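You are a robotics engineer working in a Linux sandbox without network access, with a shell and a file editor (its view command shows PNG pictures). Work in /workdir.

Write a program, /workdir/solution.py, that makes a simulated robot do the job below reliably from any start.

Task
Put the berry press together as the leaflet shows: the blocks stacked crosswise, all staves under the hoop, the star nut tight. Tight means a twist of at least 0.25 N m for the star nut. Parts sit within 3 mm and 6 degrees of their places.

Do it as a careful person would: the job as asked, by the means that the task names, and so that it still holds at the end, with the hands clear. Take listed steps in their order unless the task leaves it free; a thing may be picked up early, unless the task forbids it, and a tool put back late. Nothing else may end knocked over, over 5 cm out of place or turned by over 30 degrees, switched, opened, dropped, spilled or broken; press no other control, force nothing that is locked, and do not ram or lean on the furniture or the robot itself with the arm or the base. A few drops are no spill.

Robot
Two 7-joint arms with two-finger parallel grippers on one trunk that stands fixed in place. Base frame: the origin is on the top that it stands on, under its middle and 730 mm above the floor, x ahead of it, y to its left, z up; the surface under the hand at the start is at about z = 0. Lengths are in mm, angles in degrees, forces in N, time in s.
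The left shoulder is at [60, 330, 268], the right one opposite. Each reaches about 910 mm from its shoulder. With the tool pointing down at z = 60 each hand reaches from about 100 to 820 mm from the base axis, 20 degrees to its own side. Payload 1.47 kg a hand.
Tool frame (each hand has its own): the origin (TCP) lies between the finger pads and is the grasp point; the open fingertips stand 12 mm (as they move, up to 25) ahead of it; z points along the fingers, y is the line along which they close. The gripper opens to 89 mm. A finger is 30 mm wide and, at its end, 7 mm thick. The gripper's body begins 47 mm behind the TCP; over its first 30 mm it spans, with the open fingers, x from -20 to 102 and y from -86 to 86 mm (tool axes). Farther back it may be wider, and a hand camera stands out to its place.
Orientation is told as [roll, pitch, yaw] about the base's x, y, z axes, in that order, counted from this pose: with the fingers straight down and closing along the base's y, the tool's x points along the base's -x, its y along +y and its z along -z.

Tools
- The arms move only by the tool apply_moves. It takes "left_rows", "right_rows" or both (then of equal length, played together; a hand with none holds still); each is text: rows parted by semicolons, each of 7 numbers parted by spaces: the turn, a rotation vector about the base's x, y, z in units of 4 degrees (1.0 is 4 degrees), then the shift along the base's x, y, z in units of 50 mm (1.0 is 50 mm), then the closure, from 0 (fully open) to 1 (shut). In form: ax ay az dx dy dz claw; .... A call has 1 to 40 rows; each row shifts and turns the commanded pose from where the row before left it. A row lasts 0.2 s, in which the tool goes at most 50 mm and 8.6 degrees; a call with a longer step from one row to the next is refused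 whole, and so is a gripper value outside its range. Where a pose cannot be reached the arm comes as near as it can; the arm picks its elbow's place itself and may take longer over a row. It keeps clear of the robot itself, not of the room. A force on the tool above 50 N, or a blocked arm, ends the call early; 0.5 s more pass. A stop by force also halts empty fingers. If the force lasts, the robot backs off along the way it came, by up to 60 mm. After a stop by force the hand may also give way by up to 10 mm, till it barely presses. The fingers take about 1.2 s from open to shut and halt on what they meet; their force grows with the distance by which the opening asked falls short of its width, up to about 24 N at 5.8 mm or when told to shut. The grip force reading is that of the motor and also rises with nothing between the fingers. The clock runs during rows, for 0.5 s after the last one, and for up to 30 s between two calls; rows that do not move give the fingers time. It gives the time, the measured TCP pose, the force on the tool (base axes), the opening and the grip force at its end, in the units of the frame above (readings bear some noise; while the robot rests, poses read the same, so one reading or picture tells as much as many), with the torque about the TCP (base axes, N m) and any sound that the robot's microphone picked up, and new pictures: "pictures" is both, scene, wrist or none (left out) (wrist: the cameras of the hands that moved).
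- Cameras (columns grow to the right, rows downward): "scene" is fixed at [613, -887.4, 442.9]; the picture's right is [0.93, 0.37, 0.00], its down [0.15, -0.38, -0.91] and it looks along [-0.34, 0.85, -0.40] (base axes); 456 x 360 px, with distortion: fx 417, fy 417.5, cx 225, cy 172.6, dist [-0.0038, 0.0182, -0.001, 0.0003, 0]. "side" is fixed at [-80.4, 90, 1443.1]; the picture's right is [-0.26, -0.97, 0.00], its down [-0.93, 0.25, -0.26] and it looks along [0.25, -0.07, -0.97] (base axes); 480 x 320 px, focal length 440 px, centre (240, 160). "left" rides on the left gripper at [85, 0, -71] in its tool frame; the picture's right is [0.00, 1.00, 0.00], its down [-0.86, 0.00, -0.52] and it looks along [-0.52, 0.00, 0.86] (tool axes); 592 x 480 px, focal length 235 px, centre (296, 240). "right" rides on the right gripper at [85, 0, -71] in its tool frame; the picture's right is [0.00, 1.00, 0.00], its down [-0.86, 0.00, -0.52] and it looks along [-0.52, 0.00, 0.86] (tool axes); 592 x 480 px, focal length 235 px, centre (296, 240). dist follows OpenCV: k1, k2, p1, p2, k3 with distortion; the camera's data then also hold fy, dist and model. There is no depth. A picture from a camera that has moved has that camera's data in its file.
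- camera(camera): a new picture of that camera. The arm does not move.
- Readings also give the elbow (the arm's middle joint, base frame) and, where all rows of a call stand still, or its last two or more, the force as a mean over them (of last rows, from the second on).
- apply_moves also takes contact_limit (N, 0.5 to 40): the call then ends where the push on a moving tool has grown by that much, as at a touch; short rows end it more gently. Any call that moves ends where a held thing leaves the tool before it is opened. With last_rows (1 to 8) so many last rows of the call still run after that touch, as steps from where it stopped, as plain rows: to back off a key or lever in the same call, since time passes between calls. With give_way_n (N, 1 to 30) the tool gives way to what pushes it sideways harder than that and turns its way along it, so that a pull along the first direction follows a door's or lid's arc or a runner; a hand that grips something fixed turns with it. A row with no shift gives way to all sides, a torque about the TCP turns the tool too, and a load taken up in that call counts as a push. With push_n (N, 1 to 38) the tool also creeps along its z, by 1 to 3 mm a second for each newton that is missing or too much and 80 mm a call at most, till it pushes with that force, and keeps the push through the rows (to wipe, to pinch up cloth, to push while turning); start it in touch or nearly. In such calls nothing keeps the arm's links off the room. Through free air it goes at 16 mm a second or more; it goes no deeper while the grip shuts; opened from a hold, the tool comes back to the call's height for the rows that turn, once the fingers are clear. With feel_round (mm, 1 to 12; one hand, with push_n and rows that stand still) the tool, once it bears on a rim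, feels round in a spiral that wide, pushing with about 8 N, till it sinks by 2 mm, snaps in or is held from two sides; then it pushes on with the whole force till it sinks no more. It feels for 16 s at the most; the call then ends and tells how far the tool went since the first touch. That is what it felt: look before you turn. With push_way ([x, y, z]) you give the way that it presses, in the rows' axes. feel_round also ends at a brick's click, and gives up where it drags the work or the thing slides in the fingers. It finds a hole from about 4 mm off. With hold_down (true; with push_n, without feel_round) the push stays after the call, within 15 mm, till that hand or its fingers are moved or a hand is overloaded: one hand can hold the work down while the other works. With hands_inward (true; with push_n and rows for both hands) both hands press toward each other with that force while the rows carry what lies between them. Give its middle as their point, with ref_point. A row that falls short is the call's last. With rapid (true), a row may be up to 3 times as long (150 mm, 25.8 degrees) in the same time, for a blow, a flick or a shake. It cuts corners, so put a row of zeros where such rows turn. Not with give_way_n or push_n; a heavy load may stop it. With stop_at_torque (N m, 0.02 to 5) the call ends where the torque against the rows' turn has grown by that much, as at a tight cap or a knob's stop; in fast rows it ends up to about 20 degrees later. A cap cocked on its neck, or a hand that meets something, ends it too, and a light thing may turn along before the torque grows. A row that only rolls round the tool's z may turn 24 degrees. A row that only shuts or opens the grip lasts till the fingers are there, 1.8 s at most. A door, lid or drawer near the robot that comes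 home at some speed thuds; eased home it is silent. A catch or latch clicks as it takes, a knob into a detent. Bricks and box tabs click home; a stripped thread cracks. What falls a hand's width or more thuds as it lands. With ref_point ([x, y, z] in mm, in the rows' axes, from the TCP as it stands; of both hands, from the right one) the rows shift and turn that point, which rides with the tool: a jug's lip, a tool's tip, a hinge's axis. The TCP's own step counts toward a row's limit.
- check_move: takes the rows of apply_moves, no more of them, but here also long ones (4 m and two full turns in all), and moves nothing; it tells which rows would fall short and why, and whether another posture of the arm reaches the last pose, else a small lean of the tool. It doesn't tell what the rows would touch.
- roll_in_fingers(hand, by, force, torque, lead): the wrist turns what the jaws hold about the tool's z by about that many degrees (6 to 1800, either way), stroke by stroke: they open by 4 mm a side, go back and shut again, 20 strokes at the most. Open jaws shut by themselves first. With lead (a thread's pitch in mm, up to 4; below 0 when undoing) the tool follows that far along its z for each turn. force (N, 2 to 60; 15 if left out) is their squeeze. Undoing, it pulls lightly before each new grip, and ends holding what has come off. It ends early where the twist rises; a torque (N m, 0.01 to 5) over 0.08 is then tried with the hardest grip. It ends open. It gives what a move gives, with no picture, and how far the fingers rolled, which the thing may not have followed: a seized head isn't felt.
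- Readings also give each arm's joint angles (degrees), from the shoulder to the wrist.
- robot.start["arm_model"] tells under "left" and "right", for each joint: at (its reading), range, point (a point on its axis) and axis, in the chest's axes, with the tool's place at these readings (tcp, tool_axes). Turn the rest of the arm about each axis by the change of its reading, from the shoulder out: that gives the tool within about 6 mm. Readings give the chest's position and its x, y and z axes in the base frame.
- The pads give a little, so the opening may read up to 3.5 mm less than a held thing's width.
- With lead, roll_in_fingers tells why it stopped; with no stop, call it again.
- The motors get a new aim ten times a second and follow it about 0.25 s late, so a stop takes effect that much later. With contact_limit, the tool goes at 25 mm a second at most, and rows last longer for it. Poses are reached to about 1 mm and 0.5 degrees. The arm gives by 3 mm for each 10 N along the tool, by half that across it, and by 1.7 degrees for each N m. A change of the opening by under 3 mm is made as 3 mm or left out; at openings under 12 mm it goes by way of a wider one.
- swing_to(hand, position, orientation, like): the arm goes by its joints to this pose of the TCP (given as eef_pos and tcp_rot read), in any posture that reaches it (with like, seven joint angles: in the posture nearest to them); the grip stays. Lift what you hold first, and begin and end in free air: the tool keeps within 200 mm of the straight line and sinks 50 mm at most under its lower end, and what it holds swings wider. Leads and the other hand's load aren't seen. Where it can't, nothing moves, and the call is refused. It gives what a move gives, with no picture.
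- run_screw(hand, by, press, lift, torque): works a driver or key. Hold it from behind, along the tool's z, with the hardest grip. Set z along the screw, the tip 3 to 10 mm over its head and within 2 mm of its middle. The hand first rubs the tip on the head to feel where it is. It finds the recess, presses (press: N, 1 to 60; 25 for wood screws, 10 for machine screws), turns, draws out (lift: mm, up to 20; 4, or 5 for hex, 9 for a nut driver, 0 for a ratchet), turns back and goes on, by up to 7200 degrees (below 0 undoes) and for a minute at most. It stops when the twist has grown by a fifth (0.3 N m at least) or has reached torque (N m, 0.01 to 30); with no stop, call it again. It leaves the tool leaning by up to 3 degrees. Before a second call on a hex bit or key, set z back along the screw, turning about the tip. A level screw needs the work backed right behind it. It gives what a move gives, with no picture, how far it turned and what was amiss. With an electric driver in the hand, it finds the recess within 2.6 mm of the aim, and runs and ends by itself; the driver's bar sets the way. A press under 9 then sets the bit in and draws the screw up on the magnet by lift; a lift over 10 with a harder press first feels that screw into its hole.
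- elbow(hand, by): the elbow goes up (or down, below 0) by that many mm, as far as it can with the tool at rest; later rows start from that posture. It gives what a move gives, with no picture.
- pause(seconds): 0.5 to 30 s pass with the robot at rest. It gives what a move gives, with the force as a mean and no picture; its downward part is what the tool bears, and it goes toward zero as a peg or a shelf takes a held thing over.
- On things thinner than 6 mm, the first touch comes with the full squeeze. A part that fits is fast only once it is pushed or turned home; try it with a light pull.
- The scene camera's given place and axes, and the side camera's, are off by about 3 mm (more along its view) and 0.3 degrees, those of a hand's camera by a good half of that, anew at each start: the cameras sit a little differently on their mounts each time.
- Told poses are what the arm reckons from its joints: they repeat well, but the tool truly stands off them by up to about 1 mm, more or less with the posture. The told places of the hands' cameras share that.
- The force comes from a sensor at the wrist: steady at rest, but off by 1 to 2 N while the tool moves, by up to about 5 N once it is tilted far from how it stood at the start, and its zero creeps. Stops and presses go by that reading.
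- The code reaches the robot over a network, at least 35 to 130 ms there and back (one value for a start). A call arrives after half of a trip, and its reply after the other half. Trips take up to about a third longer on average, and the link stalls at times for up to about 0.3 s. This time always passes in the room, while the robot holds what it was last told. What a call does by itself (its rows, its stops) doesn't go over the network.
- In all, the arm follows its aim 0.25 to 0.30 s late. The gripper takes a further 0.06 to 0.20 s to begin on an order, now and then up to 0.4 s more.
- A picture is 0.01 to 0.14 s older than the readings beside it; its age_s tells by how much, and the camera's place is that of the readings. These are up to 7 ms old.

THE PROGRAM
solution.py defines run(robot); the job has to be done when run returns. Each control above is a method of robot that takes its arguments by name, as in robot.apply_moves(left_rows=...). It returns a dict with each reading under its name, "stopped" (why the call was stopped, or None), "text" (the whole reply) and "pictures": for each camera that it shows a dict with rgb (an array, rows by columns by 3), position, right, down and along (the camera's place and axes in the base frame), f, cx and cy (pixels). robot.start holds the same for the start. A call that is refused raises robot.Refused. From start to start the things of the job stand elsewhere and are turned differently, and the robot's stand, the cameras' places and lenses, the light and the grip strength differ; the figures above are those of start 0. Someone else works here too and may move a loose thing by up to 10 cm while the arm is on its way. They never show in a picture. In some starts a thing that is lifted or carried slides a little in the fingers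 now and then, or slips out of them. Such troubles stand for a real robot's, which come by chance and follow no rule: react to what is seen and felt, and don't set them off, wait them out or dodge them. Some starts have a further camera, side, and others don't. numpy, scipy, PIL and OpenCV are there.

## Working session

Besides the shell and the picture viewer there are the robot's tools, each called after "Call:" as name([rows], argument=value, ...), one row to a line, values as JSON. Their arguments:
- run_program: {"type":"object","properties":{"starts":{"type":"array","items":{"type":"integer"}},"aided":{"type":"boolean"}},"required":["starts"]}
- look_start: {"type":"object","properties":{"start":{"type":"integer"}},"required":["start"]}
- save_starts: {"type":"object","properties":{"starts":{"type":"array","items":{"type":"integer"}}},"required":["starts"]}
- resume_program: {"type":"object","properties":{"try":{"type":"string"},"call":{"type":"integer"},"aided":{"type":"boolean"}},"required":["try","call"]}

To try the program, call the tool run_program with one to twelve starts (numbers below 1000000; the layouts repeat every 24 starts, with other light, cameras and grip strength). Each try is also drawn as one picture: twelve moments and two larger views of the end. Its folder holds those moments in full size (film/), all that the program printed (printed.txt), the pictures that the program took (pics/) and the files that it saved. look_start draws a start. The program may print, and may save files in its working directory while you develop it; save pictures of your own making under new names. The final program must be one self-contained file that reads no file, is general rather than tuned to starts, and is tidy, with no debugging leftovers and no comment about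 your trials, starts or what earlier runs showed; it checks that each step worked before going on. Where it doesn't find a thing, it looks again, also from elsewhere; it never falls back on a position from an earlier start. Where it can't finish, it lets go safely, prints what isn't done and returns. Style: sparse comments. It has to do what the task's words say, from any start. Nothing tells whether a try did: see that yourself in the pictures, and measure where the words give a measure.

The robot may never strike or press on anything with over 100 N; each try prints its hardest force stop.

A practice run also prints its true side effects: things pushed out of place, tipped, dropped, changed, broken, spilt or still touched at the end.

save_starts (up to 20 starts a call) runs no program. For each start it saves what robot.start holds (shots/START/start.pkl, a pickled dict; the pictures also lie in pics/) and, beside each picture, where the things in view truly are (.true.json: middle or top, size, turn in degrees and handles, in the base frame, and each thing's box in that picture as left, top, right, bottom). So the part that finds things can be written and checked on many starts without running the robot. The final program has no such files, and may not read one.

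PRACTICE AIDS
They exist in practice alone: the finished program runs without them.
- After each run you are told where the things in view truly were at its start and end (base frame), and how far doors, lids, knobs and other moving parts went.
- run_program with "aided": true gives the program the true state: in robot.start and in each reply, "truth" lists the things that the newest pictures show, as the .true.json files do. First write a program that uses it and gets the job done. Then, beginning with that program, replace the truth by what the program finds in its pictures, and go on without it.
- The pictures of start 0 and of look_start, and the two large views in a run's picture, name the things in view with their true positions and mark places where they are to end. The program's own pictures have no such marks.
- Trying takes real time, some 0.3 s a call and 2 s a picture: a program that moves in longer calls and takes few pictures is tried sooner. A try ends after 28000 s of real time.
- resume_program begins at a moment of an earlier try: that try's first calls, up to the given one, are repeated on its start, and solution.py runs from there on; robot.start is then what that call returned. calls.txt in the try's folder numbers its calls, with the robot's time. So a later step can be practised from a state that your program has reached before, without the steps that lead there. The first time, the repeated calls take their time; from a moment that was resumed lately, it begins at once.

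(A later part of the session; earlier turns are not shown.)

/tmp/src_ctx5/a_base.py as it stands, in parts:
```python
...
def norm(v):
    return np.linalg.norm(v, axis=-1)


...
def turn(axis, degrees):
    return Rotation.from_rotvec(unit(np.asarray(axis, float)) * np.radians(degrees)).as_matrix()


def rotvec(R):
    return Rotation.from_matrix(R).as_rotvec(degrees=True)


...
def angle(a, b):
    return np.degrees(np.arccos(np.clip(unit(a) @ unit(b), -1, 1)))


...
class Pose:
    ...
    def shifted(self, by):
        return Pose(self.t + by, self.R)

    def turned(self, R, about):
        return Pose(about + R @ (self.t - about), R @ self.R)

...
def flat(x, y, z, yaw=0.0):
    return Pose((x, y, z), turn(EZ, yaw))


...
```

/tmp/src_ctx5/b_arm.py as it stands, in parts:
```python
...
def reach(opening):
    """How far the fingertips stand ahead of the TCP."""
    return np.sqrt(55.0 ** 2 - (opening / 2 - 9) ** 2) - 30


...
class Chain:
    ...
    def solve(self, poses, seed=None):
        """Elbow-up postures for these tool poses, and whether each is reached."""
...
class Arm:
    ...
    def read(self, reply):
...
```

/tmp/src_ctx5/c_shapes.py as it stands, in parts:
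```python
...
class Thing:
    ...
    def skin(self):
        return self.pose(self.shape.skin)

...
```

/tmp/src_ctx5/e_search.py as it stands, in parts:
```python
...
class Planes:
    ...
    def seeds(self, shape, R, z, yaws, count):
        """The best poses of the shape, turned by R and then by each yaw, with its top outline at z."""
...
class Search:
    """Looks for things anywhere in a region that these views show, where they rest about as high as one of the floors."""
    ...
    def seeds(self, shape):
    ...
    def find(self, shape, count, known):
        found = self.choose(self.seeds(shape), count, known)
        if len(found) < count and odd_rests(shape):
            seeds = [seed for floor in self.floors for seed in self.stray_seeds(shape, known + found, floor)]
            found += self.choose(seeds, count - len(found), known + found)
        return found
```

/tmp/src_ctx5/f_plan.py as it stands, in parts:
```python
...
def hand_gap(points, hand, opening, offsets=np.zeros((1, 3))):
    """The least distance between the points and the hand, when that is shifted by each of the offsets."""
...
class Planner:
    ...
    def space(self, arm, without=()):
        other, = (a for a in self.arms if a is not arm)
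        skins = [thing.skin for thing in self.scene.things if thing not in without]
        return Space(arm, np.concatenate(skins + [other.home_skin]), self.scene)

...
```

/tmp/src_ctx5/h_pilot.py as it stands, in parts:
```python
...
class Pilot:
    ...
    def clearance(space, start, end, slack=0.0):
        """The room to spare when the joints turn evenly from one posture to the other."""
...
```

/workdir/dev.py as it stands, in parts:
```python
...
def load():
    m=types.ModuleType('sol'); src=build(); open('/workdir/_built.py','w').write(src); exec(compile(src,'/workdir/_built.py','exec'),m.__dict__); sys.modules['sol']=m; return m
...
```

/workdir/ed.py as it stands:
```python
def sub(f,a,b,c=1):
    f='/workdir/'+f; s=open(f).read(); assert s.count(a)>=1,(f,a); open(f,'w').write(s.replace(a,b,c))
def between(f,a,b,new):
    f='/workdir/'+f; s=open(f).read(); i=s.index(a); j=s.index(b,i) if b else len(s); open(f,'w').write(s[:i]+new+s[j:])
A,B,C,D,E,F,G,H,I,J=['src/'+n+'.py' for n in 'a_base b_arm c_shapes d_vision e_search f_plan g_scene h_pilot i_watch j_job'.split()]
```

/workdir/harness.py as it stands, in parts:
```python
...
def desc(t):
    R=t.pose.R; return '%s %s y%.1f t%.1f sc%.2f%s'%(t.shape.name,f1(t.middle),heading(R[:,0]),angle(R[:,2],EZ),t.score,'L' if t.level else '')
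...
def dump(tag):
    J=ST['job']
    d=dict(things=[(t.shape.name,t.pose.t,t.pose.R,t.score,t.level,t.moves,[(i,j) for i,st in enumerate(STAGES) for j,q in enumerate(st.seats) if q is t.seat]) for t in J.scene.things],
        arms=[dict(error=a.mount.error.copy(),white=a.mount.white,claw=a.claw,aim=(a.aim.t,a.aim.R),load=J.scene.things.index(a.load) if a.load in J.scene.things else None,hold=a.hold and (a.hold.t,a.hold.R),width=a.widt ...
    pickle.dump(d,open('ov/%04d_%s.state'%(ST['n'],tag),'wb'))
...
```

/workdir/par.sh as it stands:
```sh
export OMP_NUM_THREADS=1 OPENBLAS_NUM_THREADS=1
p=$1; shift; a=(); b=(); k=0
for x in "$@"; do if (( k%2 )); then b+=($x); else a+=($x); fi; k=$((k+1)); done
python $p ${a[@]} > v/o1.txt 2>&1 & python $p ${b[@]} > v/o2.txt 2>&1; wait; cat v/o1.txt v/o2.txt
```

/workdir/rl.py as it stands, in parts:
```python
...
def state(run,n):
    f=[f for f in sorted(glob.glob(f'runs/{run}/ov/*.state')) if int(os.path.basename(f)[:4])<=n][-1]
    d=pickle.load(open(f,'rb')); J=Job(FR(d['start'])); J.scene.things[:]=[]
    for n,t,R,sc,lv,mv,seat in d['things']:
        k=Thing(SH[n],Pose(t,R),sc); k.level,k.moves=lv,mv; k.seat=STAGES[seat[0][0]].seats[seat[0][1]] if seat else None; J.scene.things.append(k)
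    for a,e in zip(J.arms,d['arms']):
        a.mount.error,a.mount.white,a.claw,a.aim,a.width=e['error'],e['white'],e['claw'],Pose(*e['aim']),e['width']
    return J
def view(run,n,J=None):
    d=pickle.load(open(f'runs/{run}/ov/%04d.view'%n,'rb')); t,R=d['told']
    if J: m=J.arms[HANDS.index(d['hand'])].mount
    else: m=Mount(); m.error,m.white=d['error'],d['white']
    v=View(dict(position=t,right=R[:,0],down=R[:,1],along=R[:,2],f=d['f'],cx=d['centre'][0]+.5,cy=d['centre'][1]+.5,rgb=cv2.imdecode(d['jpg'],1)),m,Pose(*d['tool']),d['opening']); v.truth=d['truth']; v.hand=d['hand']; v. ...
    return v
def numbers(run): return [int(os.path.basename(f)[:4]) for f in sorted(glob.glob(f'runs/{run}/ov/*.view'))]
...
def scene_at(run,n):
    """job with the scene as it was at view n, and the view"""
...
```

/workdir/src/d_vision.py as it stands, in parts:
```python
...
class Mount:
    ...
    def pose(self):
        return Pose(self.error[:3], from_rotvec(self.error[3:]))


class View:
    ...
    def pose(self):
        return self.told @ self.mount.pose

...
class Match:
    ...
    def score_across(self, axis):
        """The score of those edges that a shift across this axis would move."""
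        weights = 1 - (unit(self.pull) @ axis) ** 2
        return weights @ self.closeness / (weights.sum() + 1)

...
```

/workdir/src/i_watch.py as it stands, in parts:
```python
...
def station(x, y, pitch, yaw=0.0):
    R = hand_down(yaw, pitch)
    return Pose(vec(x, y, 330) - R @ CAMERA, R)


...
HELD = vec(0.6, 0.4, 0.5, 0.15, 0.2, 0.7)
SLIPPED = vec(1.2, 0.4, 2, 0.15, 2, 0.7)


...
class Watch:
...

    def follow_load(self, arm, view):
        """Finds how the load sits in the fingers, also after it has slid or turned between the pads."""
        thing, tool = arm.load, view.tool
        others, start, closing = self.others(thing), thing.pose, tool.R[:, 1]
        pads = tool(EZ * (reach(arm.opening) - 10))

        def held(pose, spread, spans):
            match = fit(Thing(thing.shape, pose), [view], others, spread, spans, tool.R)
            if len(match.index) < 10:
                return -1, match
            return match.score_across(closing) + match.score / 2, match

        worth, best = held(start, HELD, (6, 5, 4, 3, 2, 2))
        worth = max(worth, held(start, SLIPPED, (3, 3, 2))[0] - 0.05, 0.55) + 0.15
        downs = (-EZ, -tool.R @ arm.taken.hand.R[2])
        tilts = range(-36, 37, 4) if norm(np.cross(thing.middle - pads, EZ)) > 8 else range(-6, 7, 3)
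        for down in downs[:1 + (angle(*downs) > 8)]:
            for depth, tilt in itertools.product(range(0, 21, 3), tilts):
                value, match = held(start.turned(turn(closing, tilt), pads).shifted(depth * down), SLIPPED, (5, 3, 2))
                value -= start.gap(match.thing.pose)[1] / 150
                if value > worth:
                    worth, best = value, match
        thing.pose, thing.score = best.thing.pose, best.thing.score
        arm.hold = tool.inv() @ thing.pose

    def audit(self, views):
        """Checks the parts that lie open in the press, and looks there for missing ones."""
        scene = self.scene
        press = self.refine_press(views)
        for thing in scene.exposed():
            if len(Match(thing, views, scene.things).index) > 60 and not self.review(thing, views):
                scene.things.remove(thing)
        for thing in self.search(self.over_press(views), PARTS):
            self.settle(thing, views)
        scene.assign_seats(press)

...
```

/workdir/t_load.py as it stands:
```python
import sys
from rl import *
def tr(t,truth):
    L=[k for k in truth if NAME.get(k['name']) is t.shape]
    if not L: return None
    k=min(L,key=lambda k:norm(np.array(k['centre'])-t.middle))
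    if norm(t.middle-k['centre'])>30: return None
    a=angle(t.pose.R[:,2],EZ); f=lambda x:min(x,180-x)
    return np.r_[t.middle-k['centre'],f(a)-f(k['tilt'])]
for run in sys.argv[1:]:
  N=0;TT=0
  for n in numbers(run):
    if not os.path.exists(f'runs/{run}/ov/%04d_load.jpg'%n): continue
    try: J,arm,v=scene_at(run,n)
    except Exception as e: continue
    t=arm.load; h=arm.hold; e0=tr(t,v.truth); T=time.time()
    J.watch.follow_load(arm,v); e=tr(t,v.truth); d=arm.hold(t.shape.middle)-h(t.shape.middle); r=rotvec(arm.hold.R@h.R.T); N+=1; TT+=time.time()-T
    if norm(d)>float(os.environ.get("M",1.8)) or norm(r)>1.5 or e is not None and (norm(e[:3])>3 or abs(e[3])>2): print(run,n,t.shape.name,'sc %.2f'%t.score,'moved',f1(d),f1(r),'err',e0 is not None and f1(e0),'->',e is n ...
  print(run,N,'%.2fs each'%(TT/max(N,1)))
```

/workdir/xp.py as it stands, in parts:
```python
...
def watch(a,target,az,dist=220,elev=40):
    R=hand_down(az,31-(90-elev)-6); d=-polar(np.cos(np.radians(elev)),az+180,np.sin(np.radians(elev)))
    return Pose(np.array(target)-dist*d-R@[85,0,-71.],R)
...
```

```bash
cd /workdir; cat > t2.py <<'E'
import sys
from rl import *
exec(open('t_load.py').read().split('for run in')[0])
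for run in sys.argv[1:]:
  out=[]
  for n in numbers(run):
    if not os.path.exists(f'runs/{run}/ov/%04d_load.jpg'%n): continue
    try: J,arm,view=scene_at(run,n)
    except Exception as e: continue
    thing, tool = arm.load, view.tool
    others, start, closing = J.watch.others(thing), thing.pose, tool.R[:, 1]
    pads = tool(EZ * (reach(arm.opening) - 10))
    def held(pose, spread, spans):
        m = fit(Thing(thing.shape, pose), [view], others, spread, spans, tool.R)
        if len(m.index)<10: return (0,0,0,0,0,0,np.zeros(4))
        d=tool.R.T@(m.thing.middle-thing.middle); r=rotvec(tool.R.T@m.thing.pose.R@start.R.T@tool.R)[1]
        return (m.score_across(closing),m.score,m.thing.score,d[0],d[2],r,tr(m.thing,view.truth))
    firm=held(start,HELD,(6,5,4,3,2,2))
    downs = (-EZ, -tool.R @ arm.taken.hand.R[2]); alts=[]
    tilts = range(-36, 37, 4) if norm(np.cross(thing.middle - pads, EZ)) > 8 else range(-6, 7, 3)
    for down in downs[:1 + (angle(*downs) > 8)]:
        for depth, tilt in itertools.product(range(0, 21, 3), tilts):
            alts.append(held(start.turned(turn(closing, tilt), pads).shifted(depth * down), SLIPPED, (5, 3, 2)))
    out.append((run,n,thing.shape.name,firm,alts))
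  pickle.dump(out,open(f'/tmp/alts_{run}.pkl','wb'))
E
bash par.sh t2.py 031_start9 031_start7 031_start3 028_start5 028_start6 027_start0 027_start2 028_start4
cat > t1.py <<'E'
import pickle,glob,numpy as np
f1=lambda v:'('+' '.join('%.1f'%x for x in v)+')' if v is not None else '-'
R=sum((pickle.load(open(f,'rb')) for f in sorted(glob.glob('/tmp/alts_*.pkl'))),[])
import collections
D=collections.defaultdict(list)
for run,n,nm,firm,alts in R:
    e=firm[6]; bad=e is not None and (np.linalg.norm(e[:3])>3.2 or abs(e[3])>2.5)
    far=[a for a in alts if np.hypot(a[3],a[4])>2.5 or abs(a[5])>2.5]
    b=max(far,key=lambda a:a[0]+a[1]/2-abs(a[5])/100)
    if not bad: D[nm].append(firm[0])
    if bad or b[0]>firm[0]+0.12: print('BAD' if bad else '?  ' if e is None else 'ok ',run,n,nm,'firm %.2f %.2f'%firm[:2],f1(e),'alt %.2f %.2f'%b[:2],f1(b[3:6]),f1(b[6]))
for k,v in D.items(): print(k,len(v),np.percentile(v,[0,5,25,50,75]).round(2))
E
python t1.py
```

```text
ok  027_start0 191 block firm 0.63 0.45 (0.2 0.7 -1.5 0.5) alt 0.90 0.64 (2.1 -1.4 -1.0) (0.2 -1.3 -0.9 0.9)
BAD 027_start0 246 block firm 0.31 0.17 (-1.5 2.7 9.1 -16.6) alt 0.79 0.40 (5.5 3.7 8.8) (-1.5 -0.1 3.4 -8.6)
BAD 027_start0 248 block firm 0.28 0.15 (-0.9 2.7 5.0 -9.6) alt 0.72 0.36 (4.8 3.7 9.4) (-0.7 0.4 -0.7 -1.0)
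ok  027_start0 283 block firm 0.65 0.45 (1.1 0.6 0.2 0.2) alt 0.85 0.59 (0.8 -0.8 3.8) (1.6 0.5 0.7 3.8)
ok  027_start0 319 block firm 0.70 0.52 (0.9 0.2 -0.2 0.3) alt 0.92 0.66 (0.0 -0.1 3.1) (0.7 0.2 -0.2 3.3)
ok  027_start0 321 block firm 0.53 0.40 (1.6 0.2 0.0 0.2) alt 0.68 0.50 (-0.1 -0.3 3.1) (1.7 0.2 0.2 3.1)
ok  027_start0 375 stave firm 0.49 0.46 (0.8 -1.6 -0.2 0.3) alt 0.66 0.50 (-1.7 1.9 -0.0) (-0.1 -0.2 -2.0 0.3)
ok  027_start0 377 stave firm 0.52 0.46 (0.9 -1.5 0.4 0.4) alt 0.75 0.46 (2.9 -0.4 2.5) (2.8 -3.9 0.9 2.2)
ok  027_start0 413 stave firm 0.41 0.44 (-0.2 -0.2 -0.3 -0.6) alt 0.62 0.48 (-0.7 2.7 0.0) (-1.7 0.2 -2.4 -0.6)
ok  027_start0 415 stave firm 0.41 0.33 (0.6 -0.3 -0.0 0.2) alt 0.72 0.42 (2.7 0.1 2.0) (2.8 -1.0 0.1 2.0)
ok  027_start0 451 stave firm 0.30 0.43 (-0.0 -1.4 -0.2 -0.6) alt 0.60 0.48 (0.0 2.5 0.3) (-0.5 -0.7 -2.2 -0.3)
ok  027_start0 530 stave firm 0.45 0.42 (0.0 -0.7 -1.0 0.3) alt 0.65 0.47 (1.9 0.2 3.2) (1.6 -1.2 -1.0 2.9)
ok  027_start0 570 stave firm 0.35 0.45 (1.2 -0.9 0.4 0.2) alt 0.49 0.47 (2.6 -1.0 2.7) (3.9 -0.1 1.3 2.9)
ok  027_start0 572 stave firm 0.41 0.37 (1.7 0.2 0.0 0.2) alt 0.72 0.39 (2.2 -1.2 2.6) (4.2 0.9 0.9 2.7)
ok  027_start2 306 block firm 0.43 0.37 (0.6 0.4 -0.9 -0.9) alt 0.75 0.45 (2.3 -0.2 3.7) (0.6 1.0 0.2 2.6)
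ok  027_start2 326 block firm 0.67 0.34 (1.5 -0.2 -0.2 0.3) alt 0.83 0.41 (1.8 2.5 4.4) (1.4 -0.2 -3.0 4.6)
BAD 027_start2 403 stave firm 0.03 0.28 (-0.8 -0.8 4.7 0.2) alt 0.63 0.42 (0.4 6.0 0.7) (-0.4 -1.0 -1.3 0.8)
BAD 027_start2 426 stave firm 0.07 0.38 (-1.1 -1.0 4.2 -0.7) alt 0.61 0.49 (-0.3 5.7 1.2) (-1.4 -0.6 -1.3 0.2)
BAD 027_start2 428 stave firm 0.11 0.38 (-0.2 -0.1 4.5 -0.7) alt 0.80 0.52 (1.6 4.6 2.3) (0.6 -1.3 -0.1 1.0)
BAD 027_start2 444 stave firm 0.09 0.41 (-0.3 -0.5 4.0 0.1) alt 0.59 0.53 (-1.8 5.8 0.1) (-0.3 1.3 -1.8 0.1)
ok  027_start2 446 stave firm 0.52 0.47 (-0.6 -1.1 -0.5 0.1) alt 0.72 0.50 (2.5 -0.1 2.6) (-0.5 -3.5 -0.2 2.5)
?   027_start2 484 stave firm 0.27 0.35 - alt 0.81 0.52 (2.1 3.7 2.2) -
ok  027_start2 526 stave firm 0.54 0.48 (0.0 0.4 -1.2 -0.7) alt 0.85 0.54 (0.6 -0.2 4.0) (-0.2 0.4 -1.0 3.0)
ok  027_start2 565 stave firm 0.66 0.58 (0.0 0.8 0.4 -0.7) alt 0.88 0.63 (-0.3 0.9 4.6) (-1.2 1.5 0.7 3.8)
ok  027_start2 586 stave firm 0.59 0.42 (0.9 1.4 -0.5 0.1) alt 0.73 0.43 (2.6 -1.0 2.1) (2.4 3.7 0.4 2.0)
ok  027_start2 625 stave firm 0.42 0.40 (-0.2 -0.4 -1.0 0.1) alt 0.71 0.46 (2.5 0.0 2.8) (-2.3 -1.8 -0.8 2.7)
?   027_start2 660 star nut firm 0.36 0.24 - alt 0.53 0.35 (2.0 -2.0 4.2) -
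ok  028_start4 223 block firm 0.76 0.54 (-0.2 0.5 -0.7 0.0) alt 0.90 0.63 (1.8 -1.7 0.5) (0.2 0.8 1.6 0.6)
ok  028_start4 225 block firm 0.66 0.46 (0.7 0.9 -0.3 0.3) alt 0.92 0.58 (-0.5 4.5 11.7) (-2.4 -0.9 -3.3 11.6)
ok  028_start4 264 block firm 0.64 0.47 (0.1 0.1 0.1 0.2) alt 0.85 0.53 (0.1 0.6 -3.0) (-0.4 0.1 -0.3 3.0)
ok  028_start4 378 stave firm 0.66 0.51 (0.4 0.3 -0.3 0.2) alt 0.81 0.47 (2.2 -0.2 2.5) (1.8 -1.5 0.1 2.4)
ok  028_start4 519 stave firm 0.51 0.37 (0.7 0.0 -1.9 -0.1) alt 0.75 0.52 (0.7 -3.0 2.3) (0.4 1.0 0.7 -2.2)
ok  028_start4 521 stave firm 0.45 0.37 (0.2 -0.0 -1.0 -0.1) alt 0.71 0.40 (1.3 -1.9 2.7) (0.1 1.3 1.2 -2.6)
ok  028_start4 540 stave firm 0.51 0.40 (0.7 0.2 -0.2 0.3) alt 0.70 0.45 (-0.4 1.9 3.3) (-0.4 2.1 -0.2 3.0)
ok  028_start4 542 stave firm 0.27 0.38 (0.5 -1.0 -0.2 0.4) alt 0.61 0.40 (-1.2 2.6 0.3) (-0.9 1.6 -0.1 0.2)
ok  028_start4 562 stave firm 0.46 0.33 (1.6 -0.5 -0.5 0.2) alt 0.61 0.31 (4.0 -1.6 3.5) (3.9 -3.8 1.1 3.6)
ok  028_start5 266 block firm 0.70 0.49 (0.3 -0.2 0.2 0.3) alt 0.88 0.63 (-0.4 -0.5 2.9) (0.3 -0.2 0.3 3.2)
ok  028_start5 268 block firm 0.59 0.42 (-0.1 -0.1 0.6 0.3) alt 0.86 0.61 (0.9 -1.1 2.5) (0.9 -0.2 1.4 2.8)
ok  028_start5 437 stave firm 0.67 0.43 (-0.5 -0.1 -0.8 0.1) alt 0.81 0.47 (2.4 -0.8 2.2) (1.0 1.9 0.0 2.2)
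?   028_start5 455 stave firm 0.44 0.36 - alt 0.60 0.38 (4.0 -1.2 3.8) -
ok  028_start5 473 stave firm 0.44 0.42 (-0.7 -0.8 -0.7 0.1) alt 0.60 0.48 (2.4 -0.4 2.5) (1.4 -1.3 -0.1 2.5)
ok  028_start5 505 stave firm 0.49 0.47 (0.3 -0.1 -0.3 0.1) alt 0.71 0.53 (-2.3 1.3 0.2) (-1.3 -0.7 -1.8 0.3)
ok  028_start5 524 stave firm 0.46 0.47 (0.5 0.8 0.5 0.2) alt 0.61 0.51 (-2.2 1.4 0.1) (-1.4 1.2 -1.0 0.1)
ok  028_start5 526 stave firm 0.50 0.36 (0.9 1.2 0.0 0.1) alt 0.69 0.42 (2.3 -0.5 2.6) (3.0 0.4 0.6 2.5)
BAD 028_start5 545 stave firm 0.28 0.33 (0.3 -2.1 0.9 -3.3) alt 0.72 0.44 (1.3 3.4 -5.3) (-0.8 0.2 -1.4 1.3)
BAD 028_start5 547 stave firm 0.29 0.48 (0.7 -2.1 -0.3 -3.9) alt 0.67 0.53 (0.0 2.7 0.8) (-0.6 0.0 -1.3 -3.3)
ok  028_start5 565 stave firm 0.32 0.36 (1.6 -1.1 0.2 0.1) alt 0.49 0.36 (2.0 -1.4 2.6) (3.0 -3.1 1.2 2.7)
ok  028_start5 567 stave firm 0.43 0.30 (1.0 -1.0 0.9 0.1) alt 0.70 0.37 (2.2 -1.2 2.6) (2.4 -3.2 1.9 2.7)
?   028_start5 588 stave firm 0.41 0.36 - alt 0.86 0.59 (3.4 -0.5 1.5) -
BAD 028_start6 203 block firm 0.56 0.42 (0.4 0.4 0.7 -2.8) alt 0.75 0.55 (0.5 0.7 3.6) (0.3 -0.3 0.5 0.7)
BAD 028_start6 205 block firm 0.54 0.40 (-0.2 0.1 1.2 -2.7) alt 0.77 0.57 (0.6 0.8 2.7) (-0.1 -0.3 0.8 -0.1)
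ok  028_start6 287 block firm 0.63 0.45 (-0.9 -0.5 1.5 0.3) alt 0.94 0.59 (0.1 3.8 11.2) (-4.0 -0.6 -0.8 11.3)
ok  028_start6 328 block firm 0.60 0.33 (-0.2 0.1 -0.2 -0.8) alt 0.83 0.48 (0.4 2.0 3.4) (-1.2 0.5 -1.7 2.3)
?   028_start6 464 stave firm 0.49 0.47 - alt 0.81 0.55 (2.4 1.2 2.3) -
ok  028_start6 480 stave firm 0.59 0.44 (-1.1 0.3 -0.7 0.3) alt 0.76 0.47 (0.3 0.4 -4.0) (-0.9 0.2 -0.9 4.2)
ok  028_start6 580 stave firm 0.41 0.49 (1.3 -0.8 0.2 0.2) alt 0.61 0.54 (-1.9 2.3 -0.1) (1.3 1.0 -2.0 0.1)
ok  028_start6 582 stave firm 0.44 0.39 (1.1 -0.9 -0.0 0.0) alt 0.65 0.45 (-1.6 1.9 0.1) (1.1 0.7 -1.9 0.1)
ok  028_start6 600 stave firm 0.61 0.36 (0.6 -0.5 1.4 0.3) alt 0.84 0.48 (-3.3 1.7 -1.4) (0.5 -0.1 -1.8 1.3)
ok  028_start6 638 stave firm 0.35 0.45 (0.9 0.8 -0.6 -1.7) alt 0.88 0.60 (2.2 1.6 -0.8) (0.2 0.9 -1.5 -1.3)
ok  028_start6 640 stave firm 0.49 0.53 (0.8 0.7 -0.8 -1.7) alt 0.88 0.57 (0.9 1.6 -3.1) (-0.1 0.7 -2.1 1.0)
?   028_start6 693 star nut firm 0.22 0.18 - alt 0.48 0.36 (2.4 2.1 0.2) -
?   028_start6 695 star nut firm 0.26 0.19 - alt 0.51 0.36 (0.9 1.7 2.6) -
ok  031_start3 186 block firm 0.61 0.45 (-0.2 -0.0 -0.2 -1.8) alt 0.82 0.59 (0.6 -0.9 3.0) (-0.2 0.5 0.6 1.1)
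ok  031_start3 188 block firm 0.58 0.43 (0.4 0.2 -0.4 -1.9) alt 0.72 0.53 (1.1 -0.5 2.7) (0.4 0.7 0.5 0.7)
ok  031_start3 263 block firm 0.63 0.47 (-1.1 0.5 -1.0 0.4) alt 0.92 0.66 (1.4 -2.1 -1.2) (-0.3 0.9 1.2 0.8)
ok  031_start3 265 block firm 0.67 0.49 (-0.2 -0.1 -1.0 0.5) alt 0.94 0.59 (0.2 2.4 11.7) (-2.3 -1.3 -2.0 11.7)
BAD 031_start3 304 block firm 0.10 0.14 (-5.4 -5.2 16.4 -31.9) alt 0.83 0.53 (-16.1 5.8 -32.8) (-1.4 0.7 1.0 0.7)
BAD 031_start7 133 strainer firm 0.35 0.27 (-0.1 -0.6 4.6 0.3) alt 0.66 0.60 (-2.7 4.2 0.5) (0.2 -0.1 0.4 0.4)
BAD 031_start7 154 half plate firm 0.36 0.34 (-0.7 -1.5 -0.8 -3.6) alt 0.39 0.38 (-2.1 1.8 -2.0) (-0.5 0.5 -2.6 -1.7)
BAD 031_start7 156 half plate firm 0.42 0.34 (-0.1 -0.4 -0.9 -3.9) alt 0.31 0.29 (-1.4 2.9 -4.0) (0.1 0.7 -4.0 -0.1)
ok  031_start7 302 block firm 0.44 0.33 (1.7 -0.2 1.9 0.1) alt 0.89 0.65 (0.9 3.8 1.7) (0.4 0.1 -0.5 1.7)
ok  031_start7 324 block firm 0.55 0.31 (0.1 1.6 -0.8 0.1) alt 0.78 0.42 (1.8 1.2 5.3) (0.6 2.4 -3.0 5.4)
ok  031_start7 460 stave firm 0.50 0.47 (0.0 -0.8 -0.0 0.3) alt 0.64 0.48 (-1.5 2.1 0.3) (-0.9 0.5 -1.9 0.2)
ok  031_start7 482 stave firm 0.69 0.53 (0.3 1.1 -0.8 0.2) alt 0.83 0.56 (2.6 -0.8 2.1) (1.9 3.1 0.1 2.0)
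BAD 031_start7 518 stave firm 0.09 0.36 (0.4 0.6 9.1 -0.8) alt 0.71 0.53 (-0.5 10.7 -0.5) (-0.2 0.8 -1.5 -0.5)
ok  031_start7 576 stave firm 0.50 0.46 (0.6 0.0 -0.7 0.2) alt 0.63 0.48 (-2.4 1.1 -0.7) (0.5 2.1 -1.8 0.9)
?   031_start7 594 stave firm 0.54 0.46 - alt 0.88 0.59 (0.3 2.6 -3.6) -
?   031_start7 614 stave firm 0.02 0.33 - alt 0.74 0.49 (-1.2 12.5 -0.0) -
?   031_start7 654 star nut firm 0.35 0.25 - alt 0.48 0.36 (1.1 -1.4 -4.8) -
BAD 031_start9 161 stave firm 0.08 0.39 (0.3 2.0 9.8 0.1) alt 0.62 0.50 (-1.6 10.7 0.0) (-1.0 0.7 -0.7 0.1)
BAD 031_start9 163 stave firm 0.11 0.36 (1.3 1.9 10.0 0.1) alt 0.57 0.43 (3.2 8.0 3.2) (3.9 3.4 2.0 3.2)
ok  031_start9 232 block firm 0.71 0.53 (0.4 -0.4 -0.3 -0.7) alt 0.90 0.56 (0.7 0.5 10.5) (0.2 -0.1 -1.5 9.5)
ok  031_start9 234 block firm 0.56 0.42 (0.7 -0.5 -0.5 -0.6) alt 0.80 0.50 (1.2 0.8 10.3) (0.6 -0.0 -1.8 9.3)
ok  031_start9 253 block firm 0.00 0.00 (0.0 0.0 0.0 0.0) alt 0.69 0.33 (9.1 3.7 15.3) (-2.4 2.8 -10.0 14.3)
ok  031_start9 255 block firm 0.00 0.00 (0.0 0.0 0.0 0.0) alt 0.60 0.29 (-3.6 -3.7 -8.0) (-1.4 -0.6 4.3 6.9)
ok  031_start9 312 block firm 0.62 0.44 (0.1 0.5 0.5 -0.8) alt 0.78 0.57 (-0.1 4.2 6.3) (-2.6 0.6 -2.2 5.2)
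ok  031_start9 342 block firm 0.64 0.43 (-0.2 -0.2 1.4 0.4) alt 0.85 0.48 (-1.5 0.1 2.5) (-0.1 -0.4 0.7 2.4)
ok  031_start9 476 stave firm 0.14 0.39 (-0.2 1.6 2.5 0.2) alt 0.81 0.52 (2.1 2.8 1.2) (1.0 0.0 -0.3 1.1)
BAD 031_start9 530 stave firm 0.22 0.36 (0.6 -2.2 7.4 0.2) alt 0.57 0.51 (-2.8 7.3 -1.3) (0.6 0.2 -0.0 1.4)
BAD 031_start9 564 stave firm 0.50 0.44 (0.3 -2.8 2.3 -1.7) alt 0.54 0.49 (-3.0 0.9 -2.0) (0.3 -0.1 1.2 -0.0)
BAD 031_start9 566 stave firm 0.52 0.45 (0.6 -3.2 2.4 -1.7) alt 0.55 0.46 (-2.5 0.7 -2.0) (0.5 -0.8 1.5 -0.0)
BAD 031_start9 598 stave firm 0.40 0.38 (0.7 -2.8 1.7 -0.8) alt 0.52 0.49 (-3.4 1.8 -2.3) (0.7 0.4 -0.0 1.1)
BAD 031_start9 600 stave firm 0.59 0.42 (0.2 -3.2 1.4 -0.8) alt 0.70 0.44 (2.4 -0.9 2.0) (0.3 -5.6 2.3 1.1)
BAD 031_start9 632 stave firm 0.48 0.41 (-0.1 -2.7 2.1 -2.0) alt 0.64 0.51 (-3.4 1.7 -2.2) (-0.1 0.6 0.4 0.2)
BAD 031_start9 668 stave firm 0.46 0.45 (3.1 -1.3 1.4 -1.8) alt 0.53 0.43 (-3.1 0.5 -3.3) (0.7 0.1 0.7 1.1)
BAD 031_start9 728 stave firm 0.07 0.44 (0.3 1.8 11.4 -4.7) alt 0.73 0.48 (2.9 9.9 5.6) (0.0 -1.2 1.4 0.4)
BAD 031_start9 733 stave firm 0.08 0.43 (0.4 1.9 11.5 -4.9) alt 0.65 0.55 (0.6 11.6 4.2) (0.5 1.2 -0.1 -0.9)
BAD 031_start9 738 stave firm 0.07 0.47 (0.9 1.5 11.0 -4.9) alt 0.66 0.51 (2.3 11.0 5.8) (1.0 -1.0 -0.0 0.7)
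BAD 031_start9 743 stave firm 0.11 0.48 (0.5 1.7 11.6 -4.9) alt 0.63 0.54 (2.6 10.7 5.2) (0.6 -0.9 0.9 0.2)
BAD 031_start9 749 stave firm 0.07 0.46 (-1.7 0.4 11.0 -4.8) alt 0.58 0.54 (1.6 11.1 4.1) (-0.4 1.3 -0.1 -1.1)
BAD 031_start9 751 stave firm 0.15 0.35 (-1.2 0.4 11.3 -4.8) alt 0.59 0.45 (4.6 9.8 6.8) (2.6 2.5 1.5 1.6)
?   031_start9 1005 stave firm 0.66 0.51 - alt 0.87 0.60 (0.8 1.9 -3.6) -
?   031_start9 1007 stave firm 0.73 0.55 - alt 0.90 0.60 (0.8 1.5 -3.4) -
strainer 17 [0.57 0.57 0.61 0.65 0.71]
half plate 30 [0.49 0.5  0.53 0.58 0.64]
block 100 [0.   0.44 0.62 0.74 0.8 ]
thrust disc 14 [0.68 0.7  0.74 0.77 0.79]
stave 162 [0.02 0.41 0.5  0.6  0.69]
hoop 10 [0.67 0.68 0.7  0.71 0.76]
star nut 10 [0.22 0.24 0.34 0.36 0.37]
```

```bash
cd /workdir; python - <<'E'
from ed import *
between(I,'    def follow_load','    def audit','''    def follow_load(self, arm, view):
        """Finds how the load sits in the fingers, also after it has slid or turned between the pads."""
        thing, tool = arm.load, view.tool
        others, start, closing = self.others(thing), thing.pose, tool.R[:, 1]
        pads = tool(EZ * (reach(arm.opening) - 10))

        def held(pose, spread, spans):
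            match = fit(Thing(thing.shape, pose), [view], others, spread, spans, tool.R)
            return match.thing, match.score_across(closing) if len(match.index) >= 10 else np.nan

        best, firm = held(start, HELD, (6, 5, 4, 3, 2, 2))
        if firm < 0.5:
            downs, worth = (-EZ, -tool.R @ arm.taken.hand.R[2]), 0
            tilts = range(-36, 37, 4) if norm(np.cross(thing.middle - pads, EZ)) > 8 else range(-6, 7, 3)
            for down, depth, tilt in itertools.product(downs[:1 + (angle(*downs) > 8)], range(0, 21, 3), tilts):
                pose = start.turned(turn(closing, tilt), pads).shifted(depth * down)
                rival, score = held(pose, TURNED if tilt else SUNK, (5, 3, 2))
                value = score + rival.score - 0.15 * bool(tilt) - abs(tilt) / 150
                if score > max(0.5, 1.8 * firm) and value > worth:
                    best, worth = rival, value
        thing.pose, thing.score = best.pose, best.score
        arm.hold = tool.inv() @ thing.pose

''')
sub(I,'''SLIPPED = vec(1.2, 0.4, 2, 0.15, 2, 0.7)
''','''SUNK = vec(0.6, 0.4, 2, 0.15, 0.3, 0.7)
TURNED = vec(1.2, 0.4, 2, 0.15, 2, 0.7)
''')
E
bash par.sh t_load.py 031_start9 031_start7 031_start3 028_start5 028_start6 027_start0 027_start2 028_start4
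```

```text
031_start9 161 stave sc 0.50 moved (-1.6 -0.3 10.7) (-0.0 0.0 -0.2) err (0.5 1.3 10.0 0.1) -> (-1.0 0.7 -0.7 0.1)
031_start9 163 stave sc 0.43 moved (3.2 -0.3 8.0) (0.0 3.2 -0.3) err (1.2 1.5 10.0 0.1) -> (3.9 3.4 2.0 3.2)
031_start9 476 stave sc 0.48 moved (-0.1 -0.1 4.1) (-0.0 0.0 -0.0) err (-0.4 1.7 2.5 0.2) -> (-0.3 1.8 -1.5 0.2)
031_start9 530 stave sc 0.46 moved (-2.8 0.0 7.3) (-0.0 -1.3 0.0) err (0.6 -2.6 7.3 0.2) -> (0.6 0.2 -0.0 1.4)
031_start9 564 stave sc 0.40 moved (-0.3 0.2 -0.2) (0.0 0.0 0.2) err (0.5 -3.1 2.1 -1.7) -> (0.3 -2.8 2.3 -1.7)
031_start9 566 stave sc 0.34 moved (-0.1 0.0 -0.1) (0.0 -0.0 0.0) err (0.6 -3.3 2.3 -1.7) -> (0.6 -3.2 2.4 -1.7)
031_start9 598 stave sc 0.35 moved (-0.1 -0.1 0.1) (0.0 0.0 -0.1) err (0.6 -2.9 1.8 -0.8) -> (0.7 -2.8 1.7 -0.8)
031_start9 600 stave sc 0.31 moved (-0.1 -0.0 -0.0) (0.0 0.0 -0.0) err (0.2 -3.2 1.4 -0.8) -> (0.2 -3.2 1.4 -0.8)
031_start9 632 stave sc 0.38 moved (-0.1 -0.1 0.0) (0.0 -0.0 -0.1) err (-0.3 -2.8 2.1 -1.9) -> (-0.1 -2.7 2.1 -2.0)
031_start9 666 stave sc 0.46 moved (-0.2 -0.2 -0.1) (-0.0 0.0 -0.1) err (2.9 -1.3 0.8 -1.8) -> (2.8 -1.1 0.9 -1.8)
031_start9 668 stave sc 0.45 moved (-0.2 -0.2 -0.2) (-0.0 0.0 -0.2) err (3.2 -1.6 1.2 -1.8) -> (3.1 -1.3 1.4 -1.8)
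031_start9 728 stave sc 0.48 moved (2.9 -0.0 9.9) (0.0 5.6 -0.0) err (0.0 1.7 11.4 -4.7) -> (0.0 -1.2 1.4 0.4)
031_start9 733 stave sc 0.50 moved (1.4 -0.2 11.0) (-0.0 3.6 -0.2) err (0.1 1.9 11.5 -4.9) -> (0.3 0.5 0.5 -1.5)
031_start9 738 stave sc 0.51 moved (2.3 0.1 11.0) (-0.0 5.8 0.0) err (1.0 1.4 11.0 -4.9) -> (1.0 -1.0 -0.0 0.7)
031_start9 743 stave sc 0.56 moved (0.7 0.1 12.0) (-0.0 4.1 0.1) err (0.6 1.7 11.6 -4.9) -> (0.5 1.0 -0.3 -0.9)
031_start9 749 stave sc 0.54 moved (1.6 -0.1 11.1) (0.0 4.1 -0.1) err (-1.7 0.4 11.0 -4.8) -> (-0.4 1.3 -0.1 -1.1)
031_start9 751 stave sc 0.45 moved (4.6 0.0 9.8) (0.0 6.8 0.0) err (-1.4 0.3 11.3 -4.8) -> (2.6 2.5 1.5 1.6)
031_start9 57 0.05s each
031_start3 304 block sc 0.53 moved (-16.1 -0.3 5.8) (-0.1 -32.8 -0.3) err (-5.3 -5.5 16.5 -31.9) -> (-1.4 0.7 1.0 0.7)
031_start3 25 0.02s each
028_start6 203 block sc 0.42 moved (0.1 -0.1 0.1) (0.0 0.0 -0.1) err (0.3 0.5 0.8 -2.7) -> (0.4 0.4 0.7 -2.8)
028_start6 205 block sc 0.40 moved (0.4 -0.0 0.3) (-0.0 0.0 0.1) err (-0.2 0.6 1.2 -2.8) -> (-0.2 0.1 1.2 -2.7)
028_start6 638 stave sc 0.59 moved (2.1 -0.6 1.5) (0.0 -0.0 -0.1) err (0.5 0.3 1.1 -1.8) -> (0.3 0.9 -1.4 -1.7)
028_start6 640 stave sc 0.57 moved (0.9 -0.0 1.6) (0.0 -3.1 0.2) err (0.9 0.7 -0.5 -1.7) -> (-0.1 0.7 -2.1 1.0)
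028_start6 693 star nut sc 0.34 moved (-2.6 -0.1 5.8) (-0.0 -3.6 -0.1) err False -> False
028_start6 695 star nut sc 0.36 moved (0.9 0.0 1.7) (0.0 2.6 -0.1) err False -> False
028_start6 56 0.08s each
027_start2 306 block sc 0.42 moved (3.5 -0.2 -1.9) (0.0 11.6 -0.2) err (0.5 -1.0 -1.1 -0.9) -> (0.3 1.1 2.3 10.6)
027_start2 403 stave sc 0.40 moved (0.1 0.3 5.9) (-0.0 0.1 0.3) err (-0.7 -0.5 4.7 0.2) -> (-0.7 -0.9 -1.3 0.3)
027_start2 426 stave sc 0.44 moved (2.4 -0.1 8.8) (0.0 6.4 -0.1) err (-1.3 -1.0 4.4 -0.7) -> (0.2 -2.8 -4.4 5.4)
027_start2 428 stave sc 0.52 moved (1.6 0.2 4.6) (-0.0 2.3 0.2) err (-0.1 0.1 4.5 -0.7) -> (0.6 -1.3 -0.1 1.0)
027_start2 444 stave sc 0.50 moved (-0.1 -0.3 4.2) (0.0 0.0 -0.2) err (-0.6 -0.5 4.0 0.1) -> (-0.3 -0.3 -0.2 0.1)
027_start2 484 stave sc 0.52 moved (2.1 0.1 3.7) (0.0 2.2 0.0) err False -> False
027_start2 49 0.07s each
031_start7 133 strainer sc 0.59 moved (-2.5 0.0 4.0) (-0.0 0.2 -0.1) err (0.1 -0.4 5.4 0.3) -> (0.1 -0.2 0.7 0.3)
031_start7 154 half plate sc 0.34 moved (-0.1 -0.2 0.0) (-0.0 -0.0 0.5) err (-0.9 -1.6 -0.8 -3.6) -> (-0.7 -1.5 -0.8 -3.6)
031_start7 156 half plate sc 0.34 moved (-0.4 -0.1 -0.2) (-0.0 0.0 0.0) err (-0.1 -0.8 -1.1 -3.9) -> (-0.1 -0.4 -0.9 -3.9)
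031_start7 302 block sc 0.63 moved (0.6 -0.2 3.9) (-0.0 0.2 0.2) err (-0.5 -0.1 3.3 0.1) -> (0.1 0.1 -0.6 0.2)
031_start7 518 stave sc 0.52 moved (-0.1 -0.1 10.7) (-0.0 -0.1 -0.0) err (0.3 0.6 9.2 -0.8) -> (0.2 0.7 -1.6 -0.8)
031_start7 614 stave sc 0.48 moved (-0.4 -0.3 11.9) (0.0 0.1 -0.2) err False -> False
031_start7 48 0.05s each
028_start5 545 stave sc 0.41 moved (5.2 0.8 0.2) (0.0 0.0 0.2) err (0.8 -1.6 1.4 -3.8) -> (1.4 -4.1 -3.2 -3.7)
028_start5 547 stave sc 0.54 moved (-0.1 -0.0 2.3) (0.0 3.7 -0.3) err (0.6 -2.0 0.1 -3.9) -> (-0.4 -0.2 -1.0 -0.4)
028_start5 588 stave sc 0.61 moved (3.4 -0.2 -1.3) (0.0 3.7 -0.4) err False -> False
028_start5 46 0.08s each
027_start0 246 block sc 0.39 moved (5.5 -0.0 3.7) (-0.0 8.8 0.0) err (-1.6 2.8 9.4 -16.6) -> (-1.5 -0.1 3.4 -8.6)
027_start0 248 block sc 0.36 moved (4.8 -0.1 3.7) (0.0 9.4 -0.2) err (-0.9 2.7 4.9 -9.6) -> (-0.7 0.4 -0.7 -1.0)
027_start0 451 stave sc 0.48 moved (0.0 -0.0 2.4) (0.0 0.1 -0.0) err (-0.6 -0.7 0.3 -0.6) -> (-0.5 -0.7 -2.1 -0.5)
027_start0 50 0.09s each
028_start4 542 stave sc 0.40 moved (-1.3 0.0 2.7) (-0.0 0.0 0.2) err (0.6 -0.9 0.2 0.2) -> (-1.0 1.7 -0.1 0.3)
028_start4 42 0.03s each
```

```bash
cd /workdir; python - <<'E'
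from ed import *
between(I,'        def held(pose','        thing.pose, thing.score = best.pose','''        def held(pose, spread, spans):
            match = fit(Thing(thing.shape, pose), [view], others, spread, spans, tool.R)
            return match.thing, match.score_across(closing) + match.thing.score if len(match.index) >= 10 else np.nan

        best, firm = held(start, HELD, (6, 5, 4, 3, 2, 2))
        if firm < 0.9:
            downs, worth = (-EZ, -tool.R @ arm.taken.hand.R[2]), 0
            tilts = range(-36, 37, 4) if norm(np.cross(thing.middle - pads, EZ)) > 8 else range(-6, 7, 3)
            for down, depth, tilt in itertools.product(downs[:1 + (angle(*downs) > 8)], range(0, 21, 3), tilts):
                pose = start.turned(turn(closing, tilt), pads).shifted(depth * down)
                rival, score = held(pose, TURNED if tilt else SUNK, (5, 3, 2))
                value = score - 0.15 * (bool(tilt) + abs(tilt) / tilts.stop)
                if score > max(0.95, 1.75 * firm) and value > worth:
                    best, worth = rival, value
''')
E
bash par.sh t_load.py 031_start9 031_start7 031_start3 028_start5 028_start6 027_start0 027_start2 028_start4 | grep -v "031_start9 [567][0-9][0-9]"
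cat > t1.py <<'E'
from rl import *
run='031_start9'
J=state(run,110); N=[n for n in numbers(run) if n<104]; V=[view(run,n,J) for n in N[:18]]
m=J.scene.mat
for y in (75,111.4):
    t=Thing(UNDERLAY,flat(295,y,0)); k=fit(t,V,[J.scene.press,J.scene.things[0]],LEVEL); print(t.pose.t,t.score,k.score_across(EX))
s=Search(V,TABLE); sd=s.seeds(UNDERLAY); print([(t.pose.t.round(),round(float(t.score),2)) for t in sd[:10]])
print([desc(t) for t in s.find(UNDERLAY,1,[J.scene.press,J.scene.things[0]])])
E
python t1.py
```

```text
031_start9 161 stave sc 0.50 moved (-1.6 -0.3 10.7) (-0.0 0.0 -0.2) err (0.5 1.3 10.0 0.1) -> (-1.0 0.7 -0.7 0.1)
031_start9 163 stave sc 0.43 moved (3.2 -0.3 8.0) (0.0 3.2 -0.3) err (1.2 1.5 10.0 0.1) -> (3.9 3.4 2.0 3.2)
031_start9 476 stave sc 0.48 moved (-0.1 -0.1 4.1) (-0.0 0.0 -0.0) err (-0.4 1.7 2.5 0.2) -> (-0.3 1.8 -1.5 0.2)
031_start9 57 0.04s each
031_start3 304 block sc 0.53 moved (-16.1 -0.3 5.8) (-0.1 -32.8 -0.3) err (-5.3 -5.5 16.5 -31.9) -> (-1.4 0.7 1.0 0.7)
031_start3 25 0.03s each
028_start6 203 block sc 0.42 moved (0.1 -0.1 0.1) (0.0 0.0 -0.1) err (0.3 0.5 0.8 -2.7) -> (0.4 0.4 0.7 -2.8)
028_start6 205 block sc 0.40 moved (0.4 -0.0 0.3) (-0.0 0.0 0.1) err (-0.2 0.6 1.2 -2.8) -> (-0.2 0.1 1.2 -2.7)
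028_start6 638 stave sc 0.59 moved (2.1 -0.6 1.5) (0.0 -0.0 -0.1) err (0.5 0.3 1.1 -1.8) -> (0.3 0.9 -1.4 -1.7)
028_start6 56 0.05s each
027_start2 403 stave sc 0.40 moved (0.1 0.3 5.9) (-0.0 0.1 0.3) err (-0.7 -0.5 4.7 0.2) -> (-0.7 -0.9 -1.3 0.3)
027_start2 426 stave sc 0.44 moved (2.4 -0.1 8.8) (0.0 6.4 -0.1) err (-1.3 -1.0 4.4 -0.7) -> (0.2 -2.8 -4.4 5.4)
027_start2 428 stave sc 0.52 moved (1.6 0.2 4.6) (-0.0 2.3 0.2) err (-0.1 0.1 4.5 -0.7) -> (0.6 -1.3 -0.1 1.0)
027_start2 444 stave sc 0.50 moved (-0.1 -0.3 4.2) (0.0 0.0 -0.2) err (-0.6 -0.5 4.0 0.1) -> (-0.3 -0.3 -0.2 0.1)
027_start2 484 stave sc 0.46 moved (-0.1 -0.0 4.1) (0.0 0.0 -0.0) err False -> False
027_start2 49 0.05s each
031_start7 133 strainer sc 0.59 moved (-2.5 0.0 4.0) (-0.0 0.2 -0.1) err (0.1 -0.4 5.4 0.3) -> (0.1 -0.2 0.7 0.3)
031_start7 154 half plate sc 0.34 moved (-0.1 -0.2 0.0) (-0.0 -0.0 0.5) err (-0.9 -1.6 -0.8 -3.6) -> (-0.7 -1.5 -0.8 -3.6)
031_start7 156 half plate sc 0.34 moved (-0.4 -0.1 -0.2) (-0.0 0.0 0.0) err (-0.1 -0.8 -1.1 -3.9) -> (-0.1 -0.4 -0.9 -3.9)
031_start7 302 block sc 0.63 moved (0.6 -0.2 3.9) (-0.0 0.2 0.2) err (-0.5 -0.1 3.3 0.1) -> (0.1 0.1 -0.6 0.2)
031_start7 518 stave sc 0.52 moved (-0.1 -0.1 10.7) (-0.0 -0.1 -0.0) err (0.3 0.6 9.2 -0.8) -> (0.2 0.7 -1.6 -0.8)
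031_start7 614 stave sc 0.48 moved (-0.4 -0.3 11.9) (0.0 0.1 -0.2) err False -> False
031_start7 48 0.05s each
028_start5 545 stave sc 0.42 moved (1.7 0.6 3.0) (0.0 -2.6 0.3) err (0.8 -1.6 1.4 -3.8) -> (-0.6 -0.4 -1.5 -1.3)
028_start5 547 stave sc 0.45 moved (0.4 0.0 0.0) (0.0 0.0 -0.3) err (0.6 -2.0 0.1 -3.9) -> (0.7 -2.1 -0.3 -3.9)
028_start5 588 stave sc 0.61 moved (3.4 -0.2 -1.3) (0.0 3.7 -0.4) err False -> False
028_start5 46 0.07s each
027_start0 246 block sc 0.39 moved (5.5 -0.0 3.7) (-0.0 8.8 0.0) err (-1.6 2.8 9.4 -16.6) -> (-1.5 -0.1 3.4 -8.6)
027_start0 248 block sc 0.36 moved (4.8 -0.1 3.7) (0.0 9.4 -0.2) err (-0.9 2.7 4.9 -9.6) -> (-0.7 0.4 -0.7 -1.0)
027_start0 50 0.08s each
028_start4 42 0.05s each
[294.7   74.84  -0.7 ] 0.7649018134459273 0.7505175150112282
[294.67 110.21  -1.22] 0.6243754236446112 0.31533978243242267
[(array([295.,  75.,  -0.]), 0.65), (array([295.,  38.,  -0.]), 0.56), (array([295.,  90.,  -0.]), 0.56), (array([295., 108.,  -0.]), 0.55), (array([295., 125.,  -0.]), 0.54), (array([295.,  58.,  -0.]), 0.54), (array([295., -45.,  -0.]), 0.54), (array([ 295., -138.,   -0.]), 0.52), (array([295., -62.,  -0.]), 0.51), (array([295.,  12.,  -0.]), 0.5)]
['mat         [294.7  74.8  -0.7] yaw    0.0 tilt   0.0 sc 0.76']
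```

```bash
cd /workdir; cat > t1.py <<'E'
from rl import *
run='031_start9'
J=state(run,110); N=[n for n in numbers(run) if n<104]; V=[view(run,n,J) for n in N[:18]]
for a in J.arms: a.mount.error[:]=0
print(N)
for y in (75,111.4):
    t=Thing(UNDERLAY,flat(295,y,0)); k=fit(t,V,[J.scene.press,J.scene.things[0]],LEVEL); print(t.pose.t,t.score,k.score_across(EX))
s=Search(V,TABLE); sd=s.seeds(UNDERLAY); print([(t.pose.t.round(),round(float(t.score),2)) for t in sd[:10]])
print([desc(t) for t in s.find(UNDERLAY,1,[J.scene.press,J.scene.things[0]])])
E
python t1.py
```

```text
[4, 7, 10, 13, 16, 19, 22, 25, 28, 32, 35, 38, 41, 44, 47, 50, 53, 56, 59, 63, 67, 71, 75, 79, 83, 87, 91, 95, 99, 103]
[295.4   74.13   2.66] 0.5676937479009403 0.40724527130662835
[294.82 114.17   0.06] 0.5623254127202671 0.32431956971201753
[(array([295.,  75.,  -0.]), 0.59), (array([295., 112.,  -0.]), 0.52), (array([295.,  38.,  -0.]), 0.52), (array([295.,  95.,  -0.]), 0.51), (array([295., -42.,  -0.]), 0.51), (array([ 295., -140.,   -0.]), 0.5), (array([295., 135.,  -0.]), 0.5), (array([295.,  55.,  -0.]), 0.49), (array([295., -68.,  -0.]), 0.47), (array([295., -85.,  -0.]), 0.46)]
['mat         [295.4  74.1   2.7] yaw    0.3 tilt   0.0 sc 0.57']
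```

```bash
cd /workdir; cat > t1.py <<'E'
from rl import *
run='031_start9'
J=state(run,1036); a=J.arms[0]; a.opening=89
b=J.scene.all(BOARD)[0]; print(desc(b), b.skin.min(0),b.skin.max(0))
P0,P1=station(520,270,25),station(520,130,25)
(q0,q1),ok=a.chain.solve([P0,P1]); print(q0.round(),q1.round())
s=q0.copy(); s[6]=157
for d in (0,-20,20,-40,40):
    s=q0.copy(); s[6]=157; s[2]+=d
    (qa,),ok=a.chain.solve([P0],s); 
    sp=J.planner.space(a,[None])
    print(qa.round(),ok,'%.1f'%J.pilot.clearance(sp,qa,q1))
    js=np.linspace(qa,q1,20); print([int(hand_gap(b.skin,a.chain.pose(j),89)) for j in js])
E
python t1.py; ./lg 031_start9 1034 1036 all; grep -n "" runs/031_start9/calls.txt | sed -n '1005,1012p'
```

```text
leaflet     [588.9  13.6 135.1] yaw  -88.4 tilt  60.0 sc 0.83 [ 504.97 -198.57    1.97] [672.84 225.78 268.22]
[  -3.   31.   12.   73.   -3.  101. -171.] [  17.   38.    1.   61.    7.  104. -162.]
[ 35.  38. -46.  72.  23. 105. 171.] [ True] -7.1
[28, 14, 8, 12, 0, -12, -8, -7, 0, -4, -5, -6, -10, -8, -12, -7, -3, 2, 5, 11]
[ 35.  38. -46.  72.  23. 105. 171.] [ True] -7.1
[28, 14, 8, 12, 0, -12, -8, -7, 0, -4, -5, -6, -10, -8, -12, -7, -3, 2, 5, 11]
[ 35.  38. -46.  72.  23. 105. 171.] [ True] -7.1
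[28, 14, 8, 12, 0, -12, -8, -7, 0, -4, -5, -6, -10, -8, -12, -7, -3, 2, 5, 11]
[ 35.  38. -46.  72.  23. 105. 171.] [ True] -7.1
[28, 14, 8, 12, 0, -12, -8, -7, 0, -4, -5, -6, -10, -8, -12, -7, -3, 2, 5, 11]
[ 35.  38. -46.  72.  23. 105. 171.] [ True] -7.1
[28, 14, 8, 12, 0, -12, -8, -7, 0, -4, -5, -6, -10, -8, -12, -7, -3, 2, 5, 11]
1034  1506 1797       . apply l (566.0 270.1 229.3) (0.4 25.0 0.2) F (0.9 0.6 1.7) op 88.8 j7 157 
1036  1513 1808       . swing l (586.8 136.4 259.6) (-1.8 19.5 13.3) F (17.3 -8.5 35.8) op 90.0 j7 -152 
1036  1513 1808 SURVEY the left arm was stopped on its way ['(-1.7 0.4 4.1 -0.2 -1.6 4.3)', '(1.2 -1.5 -0.9 0.6 1.6 2.4)'] missing [('stave', 1)]
1036  1513 1808 TROUBLE in recover the left arm was stopped on its way
1036  1513 1808 FIND [array([314.73, 251.52,  57.97])]
1005:1005 1494.6 s apply_moves
1006:1006 1496.2 s apply_moves
1007:1007 1496.2 s camera
1008:1008 1496.3 s check_move
1009:1009 1497.6 s apply_moves
1010:1010 1497.7 s camera
1011:1011 1497.8 s check_move
1012:1012 1499.1 s apply_moves
```

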